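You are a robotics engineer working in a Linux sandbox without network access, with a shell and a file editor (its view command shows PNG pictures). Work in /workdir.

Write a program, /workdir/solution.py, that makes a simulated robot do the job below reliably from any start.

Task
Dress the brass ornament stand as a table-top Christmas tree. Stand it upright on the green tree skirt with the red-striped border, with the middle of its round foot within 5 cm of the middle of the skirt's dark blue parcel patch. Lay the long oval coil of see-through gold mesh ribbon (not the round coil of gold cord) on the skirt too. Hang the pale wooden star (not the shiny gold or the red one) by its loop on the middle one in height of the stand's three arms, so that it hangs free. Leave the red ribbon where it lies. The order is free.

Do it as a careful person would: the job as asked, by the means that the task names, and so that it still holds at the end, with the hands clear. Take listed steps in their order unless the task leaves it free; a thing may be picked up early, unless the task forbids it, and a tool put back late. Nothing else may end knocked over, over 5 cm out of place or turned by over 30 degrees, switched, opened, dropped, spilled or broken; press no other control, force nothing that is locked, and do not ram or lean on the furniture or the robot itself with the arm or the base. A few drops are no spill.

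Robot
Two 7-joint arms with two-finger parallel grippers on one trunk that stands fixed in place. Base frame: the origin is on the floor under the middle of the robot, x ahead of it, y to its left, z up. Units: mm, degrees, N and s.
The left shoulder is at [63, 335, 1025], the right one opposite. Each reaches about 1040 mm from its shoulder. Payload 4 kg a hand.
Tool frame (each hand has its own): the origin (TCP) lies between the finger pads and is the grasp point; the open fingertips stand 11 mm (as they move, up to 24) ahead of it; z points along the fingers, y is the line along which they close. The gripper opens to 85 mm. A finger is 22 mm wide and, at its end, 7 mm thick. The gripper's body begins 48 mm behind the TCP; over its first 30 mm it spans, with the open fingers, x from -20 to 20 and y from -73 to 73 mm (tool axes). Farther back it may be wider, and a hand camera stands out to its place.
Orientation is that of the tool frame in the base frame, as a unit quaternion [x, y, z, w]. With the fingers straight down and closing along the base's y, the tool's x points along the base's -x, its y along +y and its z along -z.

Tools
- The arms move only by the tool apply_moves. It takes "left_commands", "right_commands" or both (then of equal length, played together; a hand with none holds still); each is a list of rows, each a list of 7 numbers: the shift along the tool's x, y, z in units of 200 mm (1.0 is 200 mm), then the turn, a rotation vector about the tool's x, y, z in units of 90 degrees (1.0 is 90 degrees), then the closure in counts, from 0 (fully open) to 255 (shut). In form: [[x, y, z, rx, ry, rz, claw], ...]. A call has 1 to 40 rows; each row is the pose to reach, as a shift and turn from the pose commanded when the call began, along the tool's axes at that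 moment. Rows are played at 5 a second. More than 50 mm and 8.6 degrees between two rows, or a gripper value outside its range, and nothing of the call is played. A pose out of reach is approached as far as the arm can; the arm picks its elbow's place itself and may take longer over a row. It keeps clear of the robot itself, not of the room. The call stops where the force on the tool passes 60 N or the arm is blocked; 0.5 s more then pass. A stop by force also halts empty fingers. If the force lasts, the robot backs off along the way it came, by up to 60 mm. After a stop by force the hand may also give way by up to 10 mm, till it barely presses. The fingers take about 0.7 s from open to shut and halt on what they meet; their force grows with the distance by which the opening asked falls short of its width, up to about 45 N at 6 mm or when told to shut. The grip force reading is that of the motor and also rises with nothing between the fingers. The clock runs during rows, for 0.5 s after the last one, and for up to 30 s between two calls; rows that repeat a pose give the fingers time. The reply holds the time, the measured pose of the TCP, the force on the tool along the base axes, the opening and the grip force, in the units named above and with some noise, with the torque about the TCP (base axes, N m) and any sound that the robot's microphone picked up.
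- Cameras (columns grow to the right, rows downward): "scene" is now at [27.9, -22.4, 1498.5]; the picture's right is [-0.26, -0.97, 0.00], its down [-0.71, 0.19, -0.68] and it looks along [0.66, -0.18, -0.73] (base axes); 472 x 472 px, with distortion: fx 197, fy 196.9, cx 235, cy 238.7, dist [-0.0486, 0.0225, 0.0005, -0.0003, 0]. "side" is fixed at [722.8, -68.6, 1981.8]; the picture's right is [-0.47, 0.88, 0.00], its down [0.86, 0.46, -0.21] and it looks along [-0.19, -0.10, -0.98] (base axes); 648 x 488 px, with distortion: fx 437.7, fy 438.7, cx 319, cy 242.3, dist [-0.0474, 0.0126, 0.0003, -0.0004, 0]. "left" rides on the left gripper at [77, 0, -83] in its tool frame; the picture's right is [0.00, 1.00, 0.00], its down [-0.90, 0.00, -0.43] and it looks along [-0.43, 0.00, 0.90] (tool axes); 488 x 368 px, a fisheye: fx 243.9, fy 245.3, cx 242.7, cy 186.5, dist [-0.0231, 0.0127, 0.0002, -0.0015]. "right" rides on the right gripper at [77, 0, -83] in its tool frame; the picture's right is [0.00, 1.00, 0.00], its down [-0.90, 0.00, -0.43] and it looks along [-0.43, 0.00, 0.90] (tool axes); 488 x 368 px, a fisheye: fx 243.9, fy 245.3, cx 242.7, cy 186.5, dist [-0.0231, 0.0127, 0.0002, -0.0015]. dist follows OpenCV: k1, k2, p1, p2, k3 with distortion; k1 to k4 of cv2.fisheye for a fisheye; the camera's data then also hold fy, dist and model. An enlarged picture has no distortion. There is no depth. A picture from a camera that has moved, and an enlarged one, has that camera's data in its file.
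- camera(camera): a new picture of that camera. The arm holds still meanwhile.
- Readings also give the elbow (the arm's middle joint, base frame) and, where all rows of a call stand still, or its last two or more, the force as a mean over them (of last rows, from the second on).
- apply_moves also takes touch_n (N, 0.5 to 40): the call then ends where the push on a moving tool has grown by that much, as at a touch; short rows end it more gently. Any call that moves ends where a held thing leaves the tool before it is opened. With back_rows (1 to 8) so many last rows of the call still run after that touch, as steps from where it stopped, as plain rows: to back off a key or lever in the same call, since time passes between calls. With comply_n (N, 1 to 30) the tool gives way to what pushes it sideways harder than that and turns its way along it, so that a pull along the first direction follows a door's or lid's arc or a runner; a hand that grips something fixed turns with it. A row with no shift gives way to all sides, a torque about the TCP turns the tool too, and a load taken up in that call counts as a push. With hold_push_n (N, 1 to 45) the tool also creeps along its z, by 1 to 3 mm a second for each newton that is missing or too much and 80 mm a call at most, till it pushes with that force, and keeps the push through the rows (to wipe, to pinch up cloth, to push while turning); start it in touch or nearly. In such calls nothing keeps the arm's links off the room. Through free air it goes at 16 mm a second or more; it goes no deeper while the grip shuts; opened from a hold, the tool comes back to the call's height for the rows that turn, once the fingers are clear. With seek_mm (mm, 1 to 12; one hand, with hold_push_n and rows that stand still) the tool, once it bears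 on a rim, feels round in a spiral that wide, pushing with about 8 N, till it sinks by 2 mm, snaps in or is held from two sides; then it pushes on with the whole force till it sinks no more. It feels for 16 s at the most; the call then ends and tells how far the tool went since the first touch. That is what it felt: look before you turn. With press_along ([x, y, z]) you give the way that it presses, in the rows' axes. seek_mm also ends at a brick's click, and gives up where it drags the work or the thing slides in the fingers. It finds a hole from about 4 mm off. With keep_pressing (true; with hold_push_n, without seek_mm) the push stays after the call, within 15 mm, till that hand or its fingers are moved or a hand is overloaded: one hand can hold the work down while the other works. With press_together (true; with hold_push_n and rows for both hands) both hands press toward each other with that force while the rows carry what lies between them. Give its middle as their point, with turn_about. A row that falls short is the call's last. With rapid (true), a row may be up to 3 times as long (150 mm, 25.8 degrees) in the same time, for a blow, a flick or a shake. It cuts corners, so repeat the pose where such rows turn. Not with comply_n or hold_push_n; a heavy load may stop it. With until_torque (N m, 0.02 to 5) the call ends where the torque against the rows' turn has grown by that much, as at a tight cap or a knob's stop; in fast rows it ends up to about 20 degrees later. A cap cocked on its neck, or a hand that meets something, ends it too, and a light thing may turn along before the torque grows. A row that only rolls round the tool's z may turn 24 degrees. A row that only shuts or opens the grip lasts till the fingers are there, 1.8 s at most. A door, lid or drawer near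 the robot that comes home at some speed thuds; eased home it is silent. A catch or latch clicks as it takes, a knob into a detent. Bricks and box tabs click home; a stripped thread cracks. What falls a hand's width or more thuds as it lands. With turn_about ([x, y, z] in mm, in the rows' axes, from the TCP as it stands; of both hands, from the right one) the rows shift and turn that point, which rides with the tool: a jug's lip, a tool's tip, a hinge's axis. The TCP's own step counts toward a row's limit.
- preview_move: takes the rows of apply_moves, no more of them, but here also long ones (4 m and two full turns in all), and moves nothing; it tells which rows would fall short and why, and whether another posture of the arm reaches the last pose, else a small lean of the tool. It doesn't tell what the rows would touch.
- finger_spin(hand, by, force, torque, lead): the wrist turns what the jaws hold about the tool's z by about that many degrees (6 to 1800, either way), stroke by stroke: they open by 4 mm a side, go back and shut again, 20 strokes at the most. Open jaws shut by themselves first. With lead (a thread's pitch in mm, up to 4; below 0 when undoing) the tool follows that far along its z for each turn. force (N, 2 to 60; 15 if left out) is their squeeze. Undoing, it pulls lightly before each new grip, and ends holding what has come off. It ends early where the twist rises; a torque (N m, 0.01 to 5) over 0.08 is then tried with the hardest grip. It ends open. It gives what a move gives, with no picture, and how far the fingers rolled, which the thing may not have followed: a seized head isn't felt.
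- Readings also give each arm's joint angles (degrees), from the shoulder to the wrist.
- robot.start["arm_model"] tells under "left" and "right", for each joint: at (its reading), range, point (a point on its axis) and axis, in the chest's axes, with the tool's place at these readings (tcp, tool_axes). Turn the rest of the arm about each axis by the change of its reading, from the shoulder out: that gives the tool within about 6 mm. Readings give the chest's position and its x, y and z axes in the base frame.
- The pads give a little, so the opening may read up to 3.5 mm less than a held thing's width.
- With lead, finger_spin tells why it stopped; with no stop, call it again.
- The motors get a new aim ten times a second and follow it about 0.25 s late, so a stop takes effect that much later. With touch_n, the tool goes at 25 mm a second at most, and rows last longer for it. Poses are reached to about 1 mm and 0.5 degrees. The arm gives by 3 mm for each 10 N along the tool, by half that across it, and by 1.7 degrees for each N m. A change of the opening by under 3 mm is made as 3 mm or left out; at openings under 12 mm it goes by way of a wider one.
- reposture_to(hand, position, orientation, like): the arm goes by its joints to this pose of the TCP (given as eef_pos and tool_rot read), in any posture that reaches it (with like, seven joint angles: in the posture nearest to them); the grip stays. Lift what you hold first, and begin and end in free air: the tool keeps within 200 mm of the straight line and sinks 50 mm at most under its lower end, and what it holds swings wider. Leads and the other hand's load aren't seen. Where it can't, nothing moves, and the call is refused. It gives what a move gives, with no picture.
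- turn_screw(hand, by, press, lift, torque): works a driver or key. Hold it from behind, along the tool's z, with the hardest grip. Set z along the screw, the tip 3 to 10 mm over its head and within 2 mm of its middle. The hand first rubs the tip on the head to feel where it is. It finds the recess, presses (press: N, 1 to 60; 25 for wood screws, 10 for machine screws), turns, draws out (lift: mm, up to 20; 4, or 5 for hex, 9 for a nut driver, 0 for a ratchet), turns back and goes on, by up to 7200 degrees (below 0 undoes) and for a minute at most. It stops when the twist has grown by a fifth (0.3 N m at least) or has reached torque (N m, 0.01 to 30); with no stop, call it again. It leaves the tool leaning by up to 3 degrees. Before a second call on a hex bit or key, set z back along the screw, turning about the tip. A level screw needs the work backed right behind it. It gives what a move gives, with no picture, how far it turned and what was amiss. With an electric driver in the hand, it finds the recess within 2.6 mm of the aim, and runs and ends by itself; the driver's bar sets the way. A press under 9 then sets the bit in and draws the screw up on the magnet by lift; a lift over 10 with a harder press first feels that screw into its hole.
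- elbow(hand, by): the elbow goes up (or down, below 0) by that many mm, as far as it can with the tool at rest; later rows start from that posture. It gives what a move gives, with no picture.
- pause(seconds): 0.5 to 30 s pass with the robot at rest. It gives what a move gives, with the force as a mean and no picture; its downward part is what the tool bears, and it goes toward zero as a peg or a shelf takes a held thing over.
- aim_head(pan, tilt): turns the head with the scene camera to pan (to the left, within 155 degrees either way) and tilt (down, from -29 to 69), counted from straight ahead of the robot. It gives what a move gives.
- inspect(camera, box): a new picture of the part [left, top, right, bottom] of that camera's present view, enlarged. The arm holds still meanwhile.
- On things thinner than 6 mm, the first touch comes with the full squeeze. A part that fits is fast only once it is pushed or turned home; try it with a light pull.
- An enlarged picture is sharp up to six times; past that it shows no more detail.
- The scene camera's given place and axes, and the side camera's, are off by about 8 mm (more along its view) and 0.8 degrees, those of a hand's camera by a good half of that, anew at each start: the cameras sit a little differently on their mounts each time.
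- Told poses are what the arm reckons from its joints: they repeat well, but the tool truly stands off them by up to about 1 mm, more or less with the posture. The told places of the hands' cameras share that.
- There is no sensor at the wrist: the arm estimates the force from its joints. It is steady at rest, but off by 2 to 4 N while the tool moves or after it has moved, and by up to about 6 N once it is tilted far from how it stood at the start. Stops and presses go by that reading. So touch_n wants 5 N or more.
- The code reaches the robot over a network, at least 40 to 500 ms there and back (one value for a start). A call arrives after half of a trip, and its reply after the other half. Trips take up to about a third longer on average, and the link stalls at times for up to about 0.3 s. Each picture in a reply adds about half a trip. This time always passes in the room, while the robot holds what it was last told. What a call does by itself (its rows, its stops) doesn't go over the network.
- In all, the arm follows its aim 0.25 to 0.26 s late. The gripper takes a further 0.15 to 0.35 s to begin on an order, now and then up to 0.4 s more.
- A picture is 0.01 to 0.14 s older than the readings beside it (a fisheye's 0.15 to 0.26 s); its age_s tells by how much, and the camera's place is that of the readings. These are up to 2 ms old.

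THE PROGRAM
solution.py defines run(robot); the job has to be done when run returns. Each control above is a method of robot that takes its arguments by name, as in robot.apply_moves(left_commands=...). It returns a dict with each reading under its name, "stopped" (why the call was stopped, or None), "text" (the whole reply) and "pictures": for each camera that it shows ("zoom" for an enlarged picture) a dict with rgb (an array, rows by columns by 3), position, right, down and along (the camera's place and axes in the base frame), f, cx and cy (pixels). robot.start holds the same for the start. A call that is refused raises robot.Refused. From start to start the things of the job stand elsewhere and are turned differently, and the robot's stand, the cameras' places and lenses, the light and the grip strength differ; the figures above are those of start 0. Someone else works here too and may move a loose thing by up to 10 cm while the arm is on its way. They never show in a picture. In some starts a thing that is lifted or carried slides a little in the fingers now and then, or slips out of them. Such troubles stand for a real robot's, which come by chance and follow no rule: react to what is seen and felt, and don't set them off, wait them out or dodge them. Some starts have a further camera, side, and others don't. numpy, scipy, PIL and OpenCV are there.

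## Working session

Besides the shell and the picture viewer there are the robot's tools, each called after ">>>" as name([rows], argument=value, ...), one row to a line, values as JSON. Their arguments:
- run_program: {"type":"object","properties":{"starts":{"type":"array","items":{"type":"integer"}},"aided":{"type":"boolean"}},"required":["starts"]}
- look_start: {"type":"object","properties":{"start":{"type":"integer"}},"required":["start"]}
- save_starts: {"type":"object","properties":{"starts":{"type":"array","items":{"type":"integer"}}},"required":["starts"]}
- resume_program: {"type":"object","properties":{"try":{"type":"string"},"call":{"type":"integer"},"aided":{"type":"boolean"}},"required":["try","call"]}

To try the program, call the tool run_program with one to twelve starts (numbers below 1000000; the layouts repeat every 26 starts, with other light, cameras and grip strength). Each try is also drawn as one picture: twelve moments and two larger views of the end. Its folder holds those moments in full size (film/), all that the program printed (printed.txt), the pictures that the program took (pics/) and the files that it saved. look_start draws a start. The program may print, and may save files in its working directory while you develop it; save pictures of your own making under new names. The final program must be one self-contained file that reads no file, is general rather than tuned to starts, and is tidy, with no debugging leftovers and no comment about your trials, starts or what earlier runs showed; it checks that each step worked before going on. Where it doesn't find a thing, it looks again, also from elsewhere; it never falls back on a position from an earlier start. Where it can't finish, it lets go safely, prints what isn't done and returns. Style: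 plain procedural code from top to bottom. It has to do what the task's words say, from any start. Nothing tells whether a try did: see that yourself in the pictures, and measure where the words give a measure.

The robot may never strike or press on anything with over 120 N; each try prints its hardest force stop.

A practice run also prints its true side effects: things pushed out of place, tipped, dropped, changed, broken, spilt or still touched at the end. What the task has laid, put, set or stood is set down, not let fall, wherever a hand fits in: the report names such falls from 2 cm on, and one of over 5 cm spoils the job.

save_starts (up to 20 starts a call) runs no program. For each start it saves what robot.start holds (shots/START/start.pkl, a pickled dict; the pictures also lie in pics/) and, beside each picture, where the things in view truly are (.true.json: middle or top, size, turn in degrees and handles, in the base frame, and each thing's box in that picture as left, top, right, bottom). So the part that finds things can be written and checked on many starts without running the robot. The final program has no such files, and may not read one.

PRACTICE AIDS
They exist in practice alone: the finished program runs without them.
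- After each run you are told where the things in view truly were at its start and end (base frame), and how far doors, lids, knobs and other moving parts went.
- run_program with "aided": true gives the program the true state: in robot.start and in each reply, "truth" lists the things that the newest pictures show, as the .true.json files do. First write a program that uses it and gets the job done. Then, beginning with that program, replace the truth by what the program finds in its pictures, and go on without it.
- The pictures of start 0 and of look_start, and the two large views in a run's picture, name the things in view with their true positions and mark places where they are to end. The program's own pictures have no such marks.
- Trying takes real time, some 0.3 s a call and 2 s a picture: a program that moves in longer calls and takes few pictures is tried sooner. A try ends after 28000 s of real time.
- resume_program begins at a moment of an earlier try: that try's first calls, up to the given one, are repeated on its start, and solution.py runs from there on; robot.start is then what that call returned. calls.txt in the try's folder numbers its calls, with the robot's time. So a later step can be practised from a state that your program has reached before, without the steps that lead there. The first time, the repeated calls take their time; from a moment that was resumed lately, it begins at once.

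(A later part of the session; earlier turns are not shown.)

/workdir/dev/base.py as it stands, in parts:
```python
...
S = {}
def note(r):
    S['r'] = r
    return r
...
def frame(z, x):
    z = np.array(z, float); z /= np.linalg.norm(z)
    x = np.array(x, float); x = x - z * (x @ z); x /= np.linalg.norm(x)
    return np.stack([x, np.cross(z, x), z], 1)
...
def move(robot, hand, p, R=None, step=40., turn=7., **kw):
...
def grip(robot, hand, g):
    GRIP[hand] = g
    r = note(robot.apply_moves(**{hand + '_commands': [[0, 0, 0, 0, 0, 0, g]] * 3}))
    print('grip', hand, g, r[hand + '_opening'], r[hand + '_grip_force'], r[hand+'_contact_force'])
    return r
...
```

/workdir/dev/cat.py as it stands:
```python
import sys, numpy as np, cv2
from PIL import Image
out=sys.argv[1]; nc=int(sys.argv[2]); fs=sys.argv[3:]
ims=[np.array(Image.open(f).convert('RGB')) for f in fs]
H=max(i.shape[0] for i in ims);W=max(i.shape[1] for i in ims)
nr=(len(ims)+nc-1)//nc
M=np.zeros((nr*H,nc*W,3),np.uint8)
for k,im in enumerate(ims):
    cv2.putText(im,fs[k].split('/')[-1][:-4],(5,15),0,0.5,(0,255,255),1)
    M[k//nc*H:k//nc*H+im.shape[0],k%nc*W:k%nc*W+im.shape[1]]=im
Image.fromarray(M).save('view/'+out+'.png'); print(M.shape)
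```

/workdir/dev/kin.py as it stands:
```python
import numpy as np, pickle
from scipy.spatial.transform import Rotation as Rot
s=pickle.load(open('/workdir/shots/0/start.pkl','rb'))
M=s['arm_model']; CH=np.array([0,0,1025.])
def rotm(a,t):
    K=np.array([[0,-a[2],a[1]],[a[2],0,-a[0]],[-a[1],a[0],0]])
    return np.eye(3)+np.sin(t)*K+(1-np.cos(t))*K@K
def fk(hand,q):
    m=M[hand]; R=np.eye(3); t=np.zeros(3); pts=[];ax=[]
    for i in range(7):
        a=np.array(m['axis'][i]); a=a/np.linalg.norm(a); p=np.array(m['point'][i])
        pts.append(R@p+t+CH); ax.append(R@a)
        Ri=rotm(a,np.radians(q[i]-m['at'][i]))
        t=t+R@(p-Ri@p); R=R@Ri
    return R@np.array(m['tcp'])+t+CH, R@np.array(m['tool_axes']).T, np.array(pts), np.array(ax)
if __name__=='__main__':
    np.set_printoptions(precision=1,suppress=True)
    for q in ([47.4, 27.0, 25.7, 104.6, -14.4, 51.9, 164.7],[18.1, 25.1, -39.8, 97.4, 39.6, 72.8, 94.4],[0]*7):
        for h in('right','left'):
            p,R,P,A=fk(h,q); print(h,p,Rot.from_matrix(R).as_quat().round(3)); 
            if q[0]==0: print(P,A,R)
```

View /workdir/view/a.png

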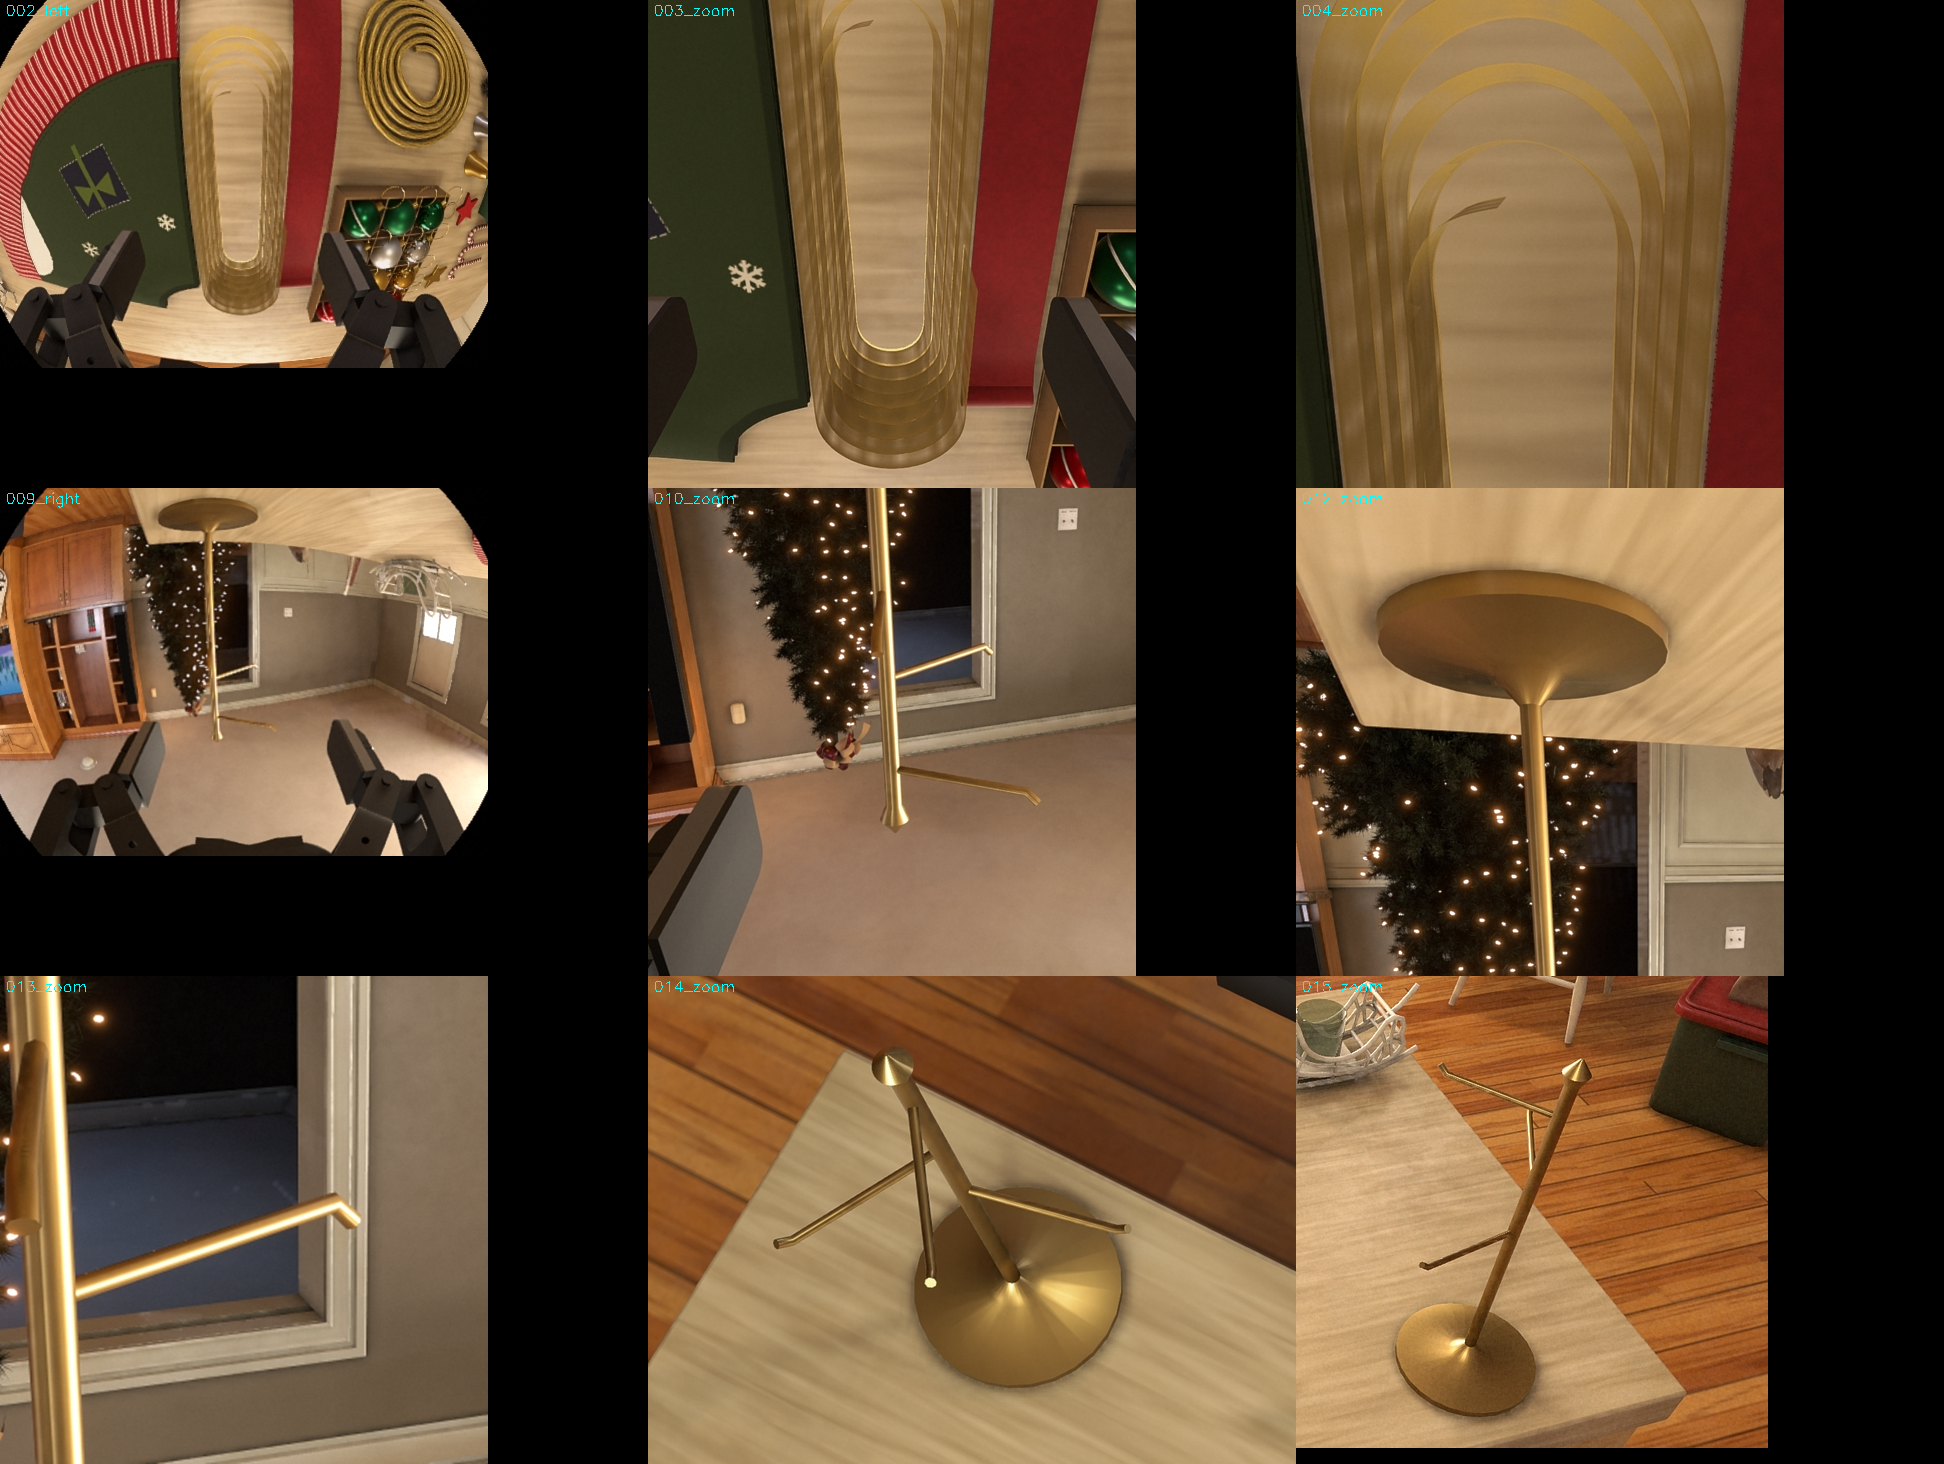

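```bash
cd /workdir; cat > dev/vis.py <<'E'
import numpy as np, json, cv2
from PIL import Image
import sys; sys.path.insert(0,'/workdir/dev')
from base import project
def load(f):
    c=json.load(open(f[:-4]+'.json'))
    c={k:(np.array(v) if isinstance(v,list) else v) for k,v in c.items()}
    c['rgb']=np.array(Image.open(f).convert('RGB')); return c
def rays(c,uv):
    uv=np.asarray(uv,float)
    x=(uv[...,0]-c['cx'])/c['f']; y=(uv[...,1]-c['cy'])/c.get('fy',c['f'])
    k=c.get('dist')
    if c.get('model')=='fisheye':
        rd=np.hypot(x,y)+1e-12; t=rd.copy()
        for _ in range(6):
            t2=t*t; t=rd/(1+t2*(k[0]+t2*(k[1]+t2*(k[2]+t2*k[3]))))
        d=np.stack([x/rd*np.sin(t),y/rd*np.sin(t),np.cos(t)],-1)
    else:
        u,v=x,y
        if k is not None:
            for _ in range(8):
                r2=u*u+v*v; s=1+r2*(k[0]+r2*(k[1]+r2*k[4]))
                u,v=(x-2*k[2]*u*v-k[3]*(r2+2*u*u))/s,(y-k[2]*(r2+2*v*v)-2*k[3]*u*v)/s
        d=np.stack([u,v,np.ones_like(u)],-1)
    d=d@np.stack([c['right'],c['down'],c['along']])
    return d/np.linalg.norm(d,axis=-1,keepdims=True)
def onz(c,uv,z):
    d=rays(c,uv); return c['position']+d*((z-c['position'][2])/d[...,2])[...,None]
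def tri(obs):
    A=np.zeros((3,3));b=np.zeros(3)
    for c,uv in obs:
        d=rays(c,uv); P=np.eye(3)-np.outer(d,d); A+=P; b+=P@c['position']
    X=np.linalg.solve(A,b)
    return X,[np.linalg.norm(np.cross(rays(c,uv),X-c['position'])) for c,uv in obs]
E
cat > dev/t1.py <<'E'
from vis import *
np.set_printoptions(precision=1,suppress=True)
d='/workdir/runs/004_start0/pics/'
a=load(d+'010_zoom.png');b=load(d+'012_zoom.png');m=load(d+'013_zoom.png');s=load(d+'014_zoom.png');sc=load(d+'015_zoom.png')
o=lambda x,y,i,j:(x-648*j,y-488*i)
print('top',tri([(a,o(895,832,1,1)),(s,o(891,1062,2,1)),(sc,o(1580,1059,2,2))]))
print('top arm tip',tri([(a,o(1037,802,1,1)),(s,o(931,1282,2,1)),(sc,o(1442,1066,2,2))]))
print('top arm root',tri([(a,o(893,769,1,1)),(sc,o(1560,1117,2,2))]))
print('mid arm tip',tri([(m,o(357,1220,2,0)),(s,o(777,1244,2,1))]))
print('low arm tip',tri([(m,o(22,1226,2,0)),(s,o(1127,1229,2,1)),(sc,o(1423,1265,2,2))]))
print('foot neck',tri([(b,o(1531,706,1,2)),(s,o(1012,1277,2,1)),(sc,o(1471,1343,2,2))]))
print(onz(s,np.array([o(916,1280,2,1),o(1122,1285,2,1),o(1018,1387,2,1),o(1018,1187,2,1)]),768))
E
cd dev; python3 t1.py
```

```text
top (array([ 479.8, -451.6, 1149.3]), [np.float64(1.8420125737617619), np.float64(0.8469023180872151), np.float64(1.3896241317008604)])
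top arm tip (array([ 564.7, -390.2, 1101.3]), [np.float64(1.2296692714333894), np.float64(2.1460256955412227), np.float64(1.1457027487090032)])
top arm root (array([ 479.5, -453. , 1095.4]), [np.float64(0.6147272080630303), np.float64(0.6147272080630586)])
mid arm tip (array([ 573.2, -505.6, 1030.9]), [np.float64(1.5042701248404575), np.float64(1.5042701248405932)])
low arm tip (array([ 456.3, -350.3,  971.6]), [np.float64(0.9923820505813461), np.float64(1.9533654973795431), np.float64(2.4265376401164476)])
foot neck (array([ 478.3, -455.8,  793.8]), [np.float64(3.230278909764085), np.float64(1.0241736308662197), np.float64(3.818289920296071)])
[[ 506.3 -524.4  768. ]
 [ 440.  -391.5  768. ]
 [ 540.8 -419.4  768. ]
 [ 410.4 -495.2  768. ]]
```

```bash
cd /workdir/dev; cat > t2.py <<'E'
from kin import *
from base import frame
np.set_printoptions(precision=1,suppress=True)
def track(h,q,p1,R1,n=40,W=np.ones(7)):
    q=np.array(q,float); p0,R0,_,_=fk(h,q); w=Rot.from_matrix(R0.T@R1).as_rotvec()
    for k in range(1,n+1):
        p=p0+(np.array(p1)-p0)*k/n; R=R0@Rot.from_rotvec(w*k/n).as_matrix()
        for _ in range(3):
            t,T,P,A=fk(h,q)
            J=np.vstack([np.cross(A,t-P).T/1000,A.T])
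            e=np.r_[(p-t)/1000,Rot.from_matrix(R@T.T).as_rotvec()]
            q+=np.degrees(W*(J.T@np.linalg.solve((J*W)@J.T+1e-6*np.eye(6),e)))
    return q
D=frame([0,0,-1],[-1,0,0])
print(track('right',[64.4, -3.4, 34.9, 78.8, 2.0, 104.0, 150.8],[430,-100,1050],D),[57.4,19.8,36.6,85.0,-11.7,79.4,159.7])
print(track('right',[64.4, -3.4, 34.9, 78.8, 2.0, 104.0, 150.8],[430,-123,894],D),[47.4, 27.0, 25.7, 104.6, -14.4, 51.9, 164.7])
print(track('right',[57.4,19.8,36.6,85.0,-11.7,79.4,159.7],[440,-170,950],frame([0.3,-1,-0.1],[0,0,-1])),[88.7, 74.7, 60.7, 87.7, 17.1, 80.7, 62.8])
print(track('left',[31.0,12.5,-11.2,70.2,2.4,97.5,138.4],[628,381,992],D),[-16.5,40.4,-24.0,61.1,15.5,81.4,175.5])
import json,glob
X=[]
for i in range(26):
    th={}
    for f in glob.glob(f'../shots/{i}/pics/*.true.json'):
        for t in json.load(open(f))['things']: th[t['name']]=t
    s=th['brass ornament stand']; m=th['middle arm of the stand']
    a=np.radians(m['yaw']-90); d=np.array(m['top'][:2])-s['centre'][:2]
    X.append([d@[np.cos(a),np.sin(a)],d@[-np.sin(a),np.cos(a)],(m['yaw']-90-s['yaw'])%360])
print(np.mean(X,0),np.std(X,0))
E
python3 t2.py
```

```text
[ 57.5  19.4  36.7  85.4 -11.7  79.  159.9] [57.4, 19.8, 36.6, 85.0, -11.7, 79.4, 159.7]
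[ 52.6  27.9  33.4 105.  -18.9  52.7 169.3] [47.4, 27.0, 25.7, 104.6, -14.4, 51.9, 164.7]
[88.5 74.9 60.8 87.5 16.9 81.1 63.1] [88.7, 74.7, 60.7, 87.7, 17.1, 80.7, 62.8]
[ -5.3  38.3  -0.1  61.6   0.1  80.2 185.2] [-16.5, 40.4, -24.0, 61.1, 15.5, 81.4, 175.5]
[ 62.5 -15.8 115.1] [0.4 0.5 0.3]
```

```bash
cd /workdir; cat > dev/kin2.py <<'E'
ARM = {}
def learn_arms(start):
    C = np.array(start['chest axes'], float).T; o = np.array(start['chest position'], float)
    for hand, m in start['arm_model'].items():
        ax = np.array(m['axis']) @ C.T
        u, _, vt = np.linalg.svd(C @ np.array(m['tool_axes']).T)
        ARM[hand] = dict(at=np.array(m['at']), lim=np.array(m['range']), axis=ax / np.linalg.norm(ax, axis=1)[:, None],
                         point=np.array(m['point']) @ C.T + o, tcp=C @ m['tcp'] + o, R=u @ vt)
def fk(hand, q):
    a = ARM[hand]; q = np.atleast_2d(q); n = len(q)
    R = np.tile(np.eye(3), (n, 1, 1)); t = np.zeros((n, 3)); P = []; A = []
    for i in range(7):
        P.append(R @ a['point'][i] + t); A.append(R @ a['axis'][i])
        R = R @ Rot.from_rotvec(np.radians(q[:, i:i + 1] - a['at'][i]) * a['axis'][i]).as_matrix()
        t = P[-1] - R @ a['point'][i]
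    return R @ a['tcp'] + t, R @ a['R'], np.stack(P, 1), np.stack(A, 1)
def ik(hand, q, p, R, iters=3):
    q = np.array(np.atleast_2d(q), float)
    for _ in range(iters + 1):
        t, T, P, A = fk(hand, q)
        e = np.concatenate([(p - t) / 1000, Rot.from_matrix(R @ T.transpose(0, 2, 1)).as_rotvec()], 1)
        if _ == iters: break
        J = np.concatenate([np.cross(A, t[:, None] - P) / 1000, A], 2)
        dq = np.degrees(J @ np.linalg.solve(J.transpose(0, 2, 1) @ J + 1e-5 * np.eye(6), e[..., None]))[..., 0]
        q += dq * np.minimum(1, 20 / (np.abs(dq).max(1, keepdims=True) + 1e-9))
    return q, np.linalg.norm(e, axis=1) < 1e-3
def aim(az, pitch):
    a, p = np.radians(az), np.radians(pitch)
    return frame([np.cos(a) * np.cos(p), np.sin(a) * np.cos(p), -np.sin(p)], [np.cos(a) * np.sin(p), np.sin(a) * np.sin(p), np.cos(p)])
def postures(hand, p, R, n=200):
    rng = np.random.default_rng(0); s = 1 if hand == 'right' else -1
    az = np.degrees(np.arctan2(p[1] + s * 335, p[0] - 60)) * s
    q = np.array([az, 50, 0, 90, 0, 0, 0]) + rng.uniform(-1, 1, (n, 7)) * [60, 20, 40, 20, 120, 90, 120]
    q, ok = ik(hand, q, np.array(p, float), R, 30)
    q = (q + 180) % 360 - 180
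    lim = ARM[hand]['lim']
    ok &= (np.minimum(q - lim[:, 0], lim[:, 1] - q).min(1) > 8) & (q[:, 1] > -30) & (np.abs(q[:, 2]) < 90)
    return q[ok]
def repost(robot, hand, q):
    p, R, _, _ = fk(hand, q)
    r = note(robot.reposture_to(hand=hand, position=p[0].tolist(), orientation=Rot.from_matrix(R[0]).as_quat().tolist(), like=list(map(float, q))))
    print('repost', hand, np.round(q, 1), '->', r[hand + '_joint angles'], r[hand + '_eef_pos'], np.round(p[0], 1), r['stopped'], 't', r['t'])
    return r
def travel(robot, hand, p, R):
    Q = postures(hand, p, R); q0 = np.array(S['r'][hand + '_joint angles'])
    el = fk(hand, Q)[2][:, 3, 2]
    q = Q[np.argmin(np.abs(Q - q0).sum(1) * 0.3 - el + 0.3 * np.abs(Q[:, 4]) + 0.3 * np.abs(Q[:, 6]))]
    n = int(np.ceil(np.abs(q - q0).max() / 70))
    for k in range(1, n + 1):
        repost(robot, hand, q0 + (q - q0) * k / n)
E
cat > dev/ex2.py <<'E'
def run(robot):
    r = note(robot.start); learn_arms(r)
    T = {t['name']: t for t in r['truth']}
    def shot(cam, box=None):
        r = robot.inspect(camera=cam, box=box) if box else robot.camera(camera=cam)
        for t in r.get('truth', []):
            if t['name'] in T: print('   ', {k: v for k, v in t.items() if k not in ('box', 'size')})
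        return list(r['pictures'].values())[0]
    def rest(hand):
        r = note(robot.pause(seconds=1)); print('rest', r[hand + '_contact_force'], r[hand + '_ft_torque'], r[hand + '_eef_pos'], r[hand + '_opening'], r[hand + '_grip_force'])
    st = T['brass ornament stand']; y = np.radians(st['yaw'])
    pole = np.array([st['centre'][0] + 17.5 * np.cos(y), st['centre'][1] + 17.5 * np.sin(y), 825])
    patch = np.array(T['tree skirt']['centre']) + [-34, 84, 0]
    m = st['yaw'] + 115
    travel(robot, 'left', [330, 600, 1150], aim(30, 80))
    a1 = -75; a2 = a1 + ((250 - m + 180) % 360 - 180); print('a2', a2); a2 = np.clip(a2, 0, 90)
    R = aim(a1, 10); back = np.array([np.cos(np.radians(a1)), np.sin(np.radians(a1)), 0])
    move(robot, 'right', [380, -100, 1150])
    travel(robot, 'right', pole - 200 * back + [0, 0, 150], R)
    move(robot, 'right', pole - 170 * back, R)
    shot('right'); shot('scene', [150, 150, 350, 350]); shot('side', [150, 100, 450, 400])
    move(robot, 'right', pole, R, step=20)
    shot('right'); shot('scene', [230, 180, 340, 290])
    rest('right'); grip(robot, 'right', 255); rest('right')
    move(robot, 'right', pole + [0, 0, 30], R, step=10); rest('right')
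    shot('right')
    goal = np.array([patch[0], patch[1], 855])
    move(robot, 'right', (pole + goal) / 2 * [1, 1, 0] + [100, 0, 855], aim((a1 + a2) / 2, 10), step=25, turn=5)
    move(robot, 'right', goal, aim(a2, 10), step=25, turn=5); rest('right')
    shot('right')
    for k in range(8):
        move(robot, 'right', goal - [0, 0, 3 * k + 8], aim(a2, 10)); rest('right')
        if S['r']['right_contact_force'][2] > 6: break
    grip(robot, 'right', 0); rest('right')
    back = np.array([np.cos(np.radians(a2)), np.sin(np.radians(a2)), 0])
    move(robot, 'right', goal - 170 * back, aim(a2, 10))
    shot('right'); shot('right', [150, 60, 340, 250]); shot('side')
E
cat dev/base.py dev/kin2.py dev/ex2.py > solution.py
```

```text
(no output)
```

>>> run_program(starts=[2], aided=true)

```text
start 2: the program ran to its end; ended at 70 s after 42 calls; force stops 0; side effects: none; picture: runs/005_start2/film.png
truly, at the start (base frame, mm): brass ornament stand middle [541.0, -463.0, 952.0], turned -89.0 degrees; tree skirt middle [776.0, -35.0, 766.0], its own corners [[629.0, -186.0, 771.0], [630.0, -186.0, 776.0], [629.0, -186.0, 762.0], [629.0, -186.0, 767.0]], 26% lying open; gold wired mesh ribbon middle [758.0, 281.0, 792.0], its own corners [[620.0, 275.0, 760.0], [620.0, 275.0, 823.0], [781.0, 342.0, 823.0], [781.0, 342.0, 760.0]], 14% lying open; wooden star ornament middle [480.0, -203.0, 764.0], turned 180.0 degrees; middle arm of the stand top [604.0, -450.0, 1022.0], turned 116.0 degrees
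truly, at the end (base frame, mm): brass ornament stand middle [724.0, 52.0, 962.0], turned -10.0 degrees; tree skirt middle [776.0, -35.0, 766.0], its own corners [[629.0, -186.0, 771.0], [630.0, -186.0, 776.0], [629.0, -186.0, 762.0], [629.0, -186.0, 767.0]], 26% lying open; gold wired mesh ribbon middle [758.0, 281.0, 792.0], its own corners [[620.0, 275.0, 760.0], [620.0, 275.0, 823.0], [781.0, 342.0, 823.0], [781.0, 342.0, 760.0]], 14% lying open; wooden star ornament middle [480.0, -203.0, 764.0], turned 180.0 degrees; middle arm of the stand top [723.0, 117.0, 1032.0], turned -165.0 degrees; right back drawer middle [603.0, -142.0, 584.0], slid to 0.0 (shut 0.0, open 320.0); red ribbon middle [696.0, 381.0, 762.0], its own corners [[925.0, 412.0, 767.0], [925.0, 349.0, 767.0], [463.0, 349.0, 762.0], [463.0, 412.0, 762.0]], 38% lying open; pine cone ornament middle [475.0, 730.0, 810.0], turned -90.0 degrees; middle back drawer middle [604.0, 373.0, 584.0], slid to 0.0 (shut 0.0, open 320.0); tall battery candle middle [490.0, 870.0, 845.0], turned 180.0 degrees; pine cone ornament middle [550.0, 730.0, 810.0], turned -90.0 degrees
truly, parts that move: right back drawer slides from 0 (shut) to 320 (open) mm: 0 at the start, 0 to 0 on the way, 0 at the end; middle back drawer slides from 0 (shut) to 320 (open) mm: 0 at the start, 0 to 0 on the way, 0 at the end
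es_open': 0.26}
    {'name': 'gold wired mesh ribbon', 'centre': [758.0, 281.0, 792.0], 'corners': [[561.0, 249.0, 760.0], [943.0, 247.0, 760.0], [939.0, 328.0, 760.0], [564.0, 316.0, 760.0]], 'top_z': 823.0, 'own_corners': [[620.0, 275.0, 760.0], [620.0, 275.0, 823.0], [781.0, 342.0, 823.0], [781.0, 342.0, 760.0]], 'lies_open': 0.14}
    {'name': 'wooden star ornament', 'centre': [480.0, -203.0, 764.0], 'yaw': 180.0, 'tilt': 90, 'foot_top_z': [760.0, 768.0]}
    {'name': 'middle arm of the stand', 'top': [723.0, 117.0, 1032.0], 'yaw': -165.0}
    {'name': 'brass ornament stand', 'centre': [724.0, 52.0, 962.0], 'yaw': -10.0, 'tilt': 0, 'foot_top_z': [770.0, 1155.0]}
    {'name': 'tree skirt', 'centre': [776.0, -35.0, 766.0], 'corners': [[629.0, -186.0, 762.0], [1024.0, -350.0, 763.0], [945.0, 209.0, 762.0], [465.0, 210.0, 762.0]], 'top_z': 776.0, 'own_corners': [[629.0, -186.0, 771.0], [630.0, -186.0, 776.0], [629.0, -186.0, 762.0], [629.0, -186.0, 767.0]], 'lies_open': 0.26}
    {'name': 'gold wired mesh ribbon', 'centre': [758.0, 281.0, 792.0], 'corners': [[561.0, 249.0, 760.0], [943.0, 247.0, 760.0], [939.0, 328.0, 760.0], [564.0, 316.0, 760.0]], 'top_z': 823.0, 'own_corners': [[620.0, 275.0, 760.0], [620.0, 275.0, 823.0], [781.0, 342.0, 823.0], [781.0, 342.0, 760.0]], 'lies_open': 0.14}
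    {'name': 'wooden star ornament', 'centre': [480.0, -203.0, 764.0], 'yaw': 180.0, 'tilt': 90, 'foot_top_z': [760.0, 768.0]}
    {'name': 'middle arm of the stand', 'top': [723.0, 117.0, 1032.0], 'yaw': -165.0}
    {'name': 'brass ornament stand', 'centre': [724.0, 52.0, 962.0], 'yaw': -10.0, 'tilt': 0, 'foot_top_z': [770.0, 1155.0]}
    {'name': 'tree skirt', 'centre': [776.0, -35.0, 766.0], 'corners': [[629.0, -186.0, 762.0], [1024.0, -350.0, 763.0], [945.0, 209.0, 762.0], [465.0, 210.0, 762.0]], 'top_z': 776.0, 'own_corners': [[629.0, -186.0, 771.0], [630.0, -186.0, 776.0], [629.0, -186.0, 762.0], [629.0, -186.0, 767.0]], 'lies_open': 0.26}
    {'name': 'gold wired mesh ribbon', 'centre': [758.0, 281.0, 792.0], 'corners': [[561.0, 249.0, 760.0], [943.0, 247.0, 760.0], [939.0, 328.0, 760.0], [564.0, 316.0, 760.0]], 'top_z': 823.0, 'own_corners': [[620.0, 275.0, 760.0], [620.0, 275.0, 823.0], [781.0, 342.0, 823.0], [781.0, 342.0, 760.0]], 'lies_open': 0.14}
    {'name': 'wooden star ornament', 'centre': [480.0, -203.0, 764.0], 'yaw': 180.0, 'tilt': 90, 'foot_top_z': [760.0, 768.0]}
    {'name': 'middle arm of the stand', 'top': [723.0, 117.0, 1032.0], 'yaw': -165.0}
```

```bash
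cd /workdir; grep -v "^    {" runs/005_start2/printed.txt | cut -c1-220; python3 dev/cat.py a 4 $(ls runs/005_start2/pics/*.png | grep -v /000_)
```

```text
repost left [-15.9  13.7 -12.6  69.7   1.6  92.2  79.5] -> [-14.5, 13.6, -10.8, 69.6, 1.3, 92.3, 80.0] [491.0, 371.8, 1164.7] [ 490.9  371.5 1164.1] None t 3.9
repost left [-58.9   2.6 -11.8  85.8  -2.4  82.1  17.2] -> [-51.5, 2.4, -4.0, 85.9, -2.8, 82.4, 17.7] [329.6, 600.1, 1149.6] [ 330.  600. 1150.] None t 7.8
a2 -211.0
move right [ 380 -100 1150] -> [ 380.6 -101.4 1150.2] ang err 0.0 None [-1.4, -0.7, 1.7] [161.6, -27.2, 93.8, 76.7, 27.6, 100.0, 117.8] open 85.2
repost right [134.9  -7.7  74.7  82.3  34.   96.5  51.8] -> [129.5, -5.7, 72.3, 82.2, 31.9, 95.3, 54.1] [380.3, -150.8, 1219.4] [ 380.  -150.3 1219.2] None t 14.9
repost right [108.3  11.7  55.7  87.8  40.5  93.1 -14.1] -> [110.8, 12.3, 59.4, 87.8, 39.6, 92.4, -12.9] [394.0, -159.5, 1214.6] [ 394.  -159.4 1214.2] None t 19.1
repost right [ 81.6  31.2  36.6  93.4  46.9  89.6 -80.1] -> [81.1, 31.0, 35.9, 93.2, 47.1, 89.9, -80.2] [449.0, -187.0, 1128.1] [ 448.9 -187.1 1127.9] None t 23.2
repost right [  54.9   50.6   17.6   98.9   53.4   86.1 -146. ] -> [55.7, 50.8, 18.9, 99.0, 52.8, 85.4, -145.5] [489.7, -287.5, 975.3] [ 489.5 -287.3  975. ] None t 27.3
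move right [ 497. -316.  825.] -> [ 497.  -316.1  824.4] ang err 0.2 None [0.1, 3.5, 1.5] [52.2, 69.3, 17.7, 97.1, 52.2, 74.5, -158.4] open 85.2
move right [ 541. -480.  825.] -> [ 541.5 -480.6  824.7] ang err 0.1 None [0.3, 3.8, 1.0] [39.1, 70.6, 28.1, 106.4, 69.4, 56.3, -166.2] open 85.2
rest [0.4, 3.9, 1.0] [-0.1, 0.12, -0.35] [541.6, -480.5, 824.9] 85.2 0.0
grip right 255 11.6 37.1 [-0.1, 3.0, 0.8]
rest [-0.4, 3.8, 1.0] [-0.34, -0.02, -0.32] [541.5, -480.5, 824.9] 11.6 36.6
move right [ 541. -480.  855.] -> [ 541.9 -480.1  854.6] ang err 0.1 None [1.1, 3.9, -7.6] [39.6, 66.4, 29.1, 108.1, 69.8, 56.7, -163.7] open 11.6
rest [1.2, 3.8, -7.7] [-0.14, 0.24, -0.34] [541.9, -480.4, 854.5] 11.6 37.2
move right [ 742. -216.  855.] -> [ 741.5 -215.9  854.2] ang err 0.2 None [-1.0, 3.4, -6.7] [49.7, 69.8, 26.7, 86.2, 86.1, 52.9, -154.2] open 11.6
move right [742.  49. 855.] -> [741.7  48.8 856.8] ang err 0.3 None [0.1, -0.4, -9.5] [59.3, 69.2, 24.4, 85.5, 119.2, 46.3, -169.4] open 11.2
rest [0.0, -0.4, -9.2] [0.17, -0.29, 0.11] [741.6, 48.9, 856.6] 11.2 36.3
move right [742.  49. 847.] -> [742.4  48.7 846.4] ang err 0.3 None [-0.7, -0.9, -7.8] [58.1, 70.2, 22.7, 85.2, 120.8, 48.2, -170.5] open 11.2
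rest [-1.8, -1.4, -7.1] [0.16, 0.05, 0.29] [742.1, 48.8, 846.3] 11.2 36.9
move right [742.  49. 844.] -> [742.7  49.4 843.7] ang err 0.2 None [-0.5, -2.4, -8.7] [56.9, 70.2, 20.4, 84.7, 121.1, 49.6, -169.1] open 11.2
rest [-0.4, -2.5, -8.7] [0.25, -0.2, 0.45] [742.6, 49.5, 844.0] 11.2 36.6
move right [742.  49. 841.] -> [741.5  48.8 841.5] ang err 0.1 None [-1.1, -2.3, -9.2] [56.9, 70.4, 20.4, 84.9, 121.2, 49.8, -169.4] open 11.2
rest [-1.0, -2.2, -9.2] [0.19, -0.28, 0.43] [741.6, 48.8, 841.4] 11.2 36.9
move right [742.  49. 838.] -> [742.4  48.8 839.7] ang err 0.3 None [-1.9, -1.6, -3.8] [56.8, 70.6, 20.3, 84.7, 121.1, 49.7, -169.0] open 11.2
rest [-1.0, -1.4, -1.5] [0.14, 0.03, 0.26] [742.3, 48.7, 839.4] 11.2 36.9
move right [742.  49. 835.] -> [742.   48.7 839.2] ang err 0.3 None [-1.4, -2.8, 4.2] [56.9, 70.7, 20.2, 84.3, 120.0, 49.7, -168.3] open 11.2
rest [-1.3, -2.9, 4.3] [0.16, -0.06, 0.29] [742.0, 48.7, 839.2] 11.2 36.2
move right [742.  49. 832.] -> [742.9  49.4 838.9] ang err 0.1 None [-3.4, -2.6, 10.9] [56.7, 70.8, 20.1, 84.1, 120.6, 49.8, -168.7] open 11.2
rest [-3.8, -2.5, 10.9] [0.03, 0.09, 0.15] [743.0, 49.4, 838.9] 11.2 37.1
grip right 0 85.2 0.1 [-0.8, -0.4, 0.0]
rest [-0.8, -0.4, 0.1] [0.06, -0.05, -0.01] [743.0, 49.5, 838.9] 85.2 0.1
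move right [572.  49. 855.] -> [570.   48.9 842.5] ang err 0.4 None [-0.3, -1.7, 0.3] [68.9, 64.6, 10.7, 106.6, 113.9, 67.3, -175.3] open 85.2
(1464, 2592, 3)
```

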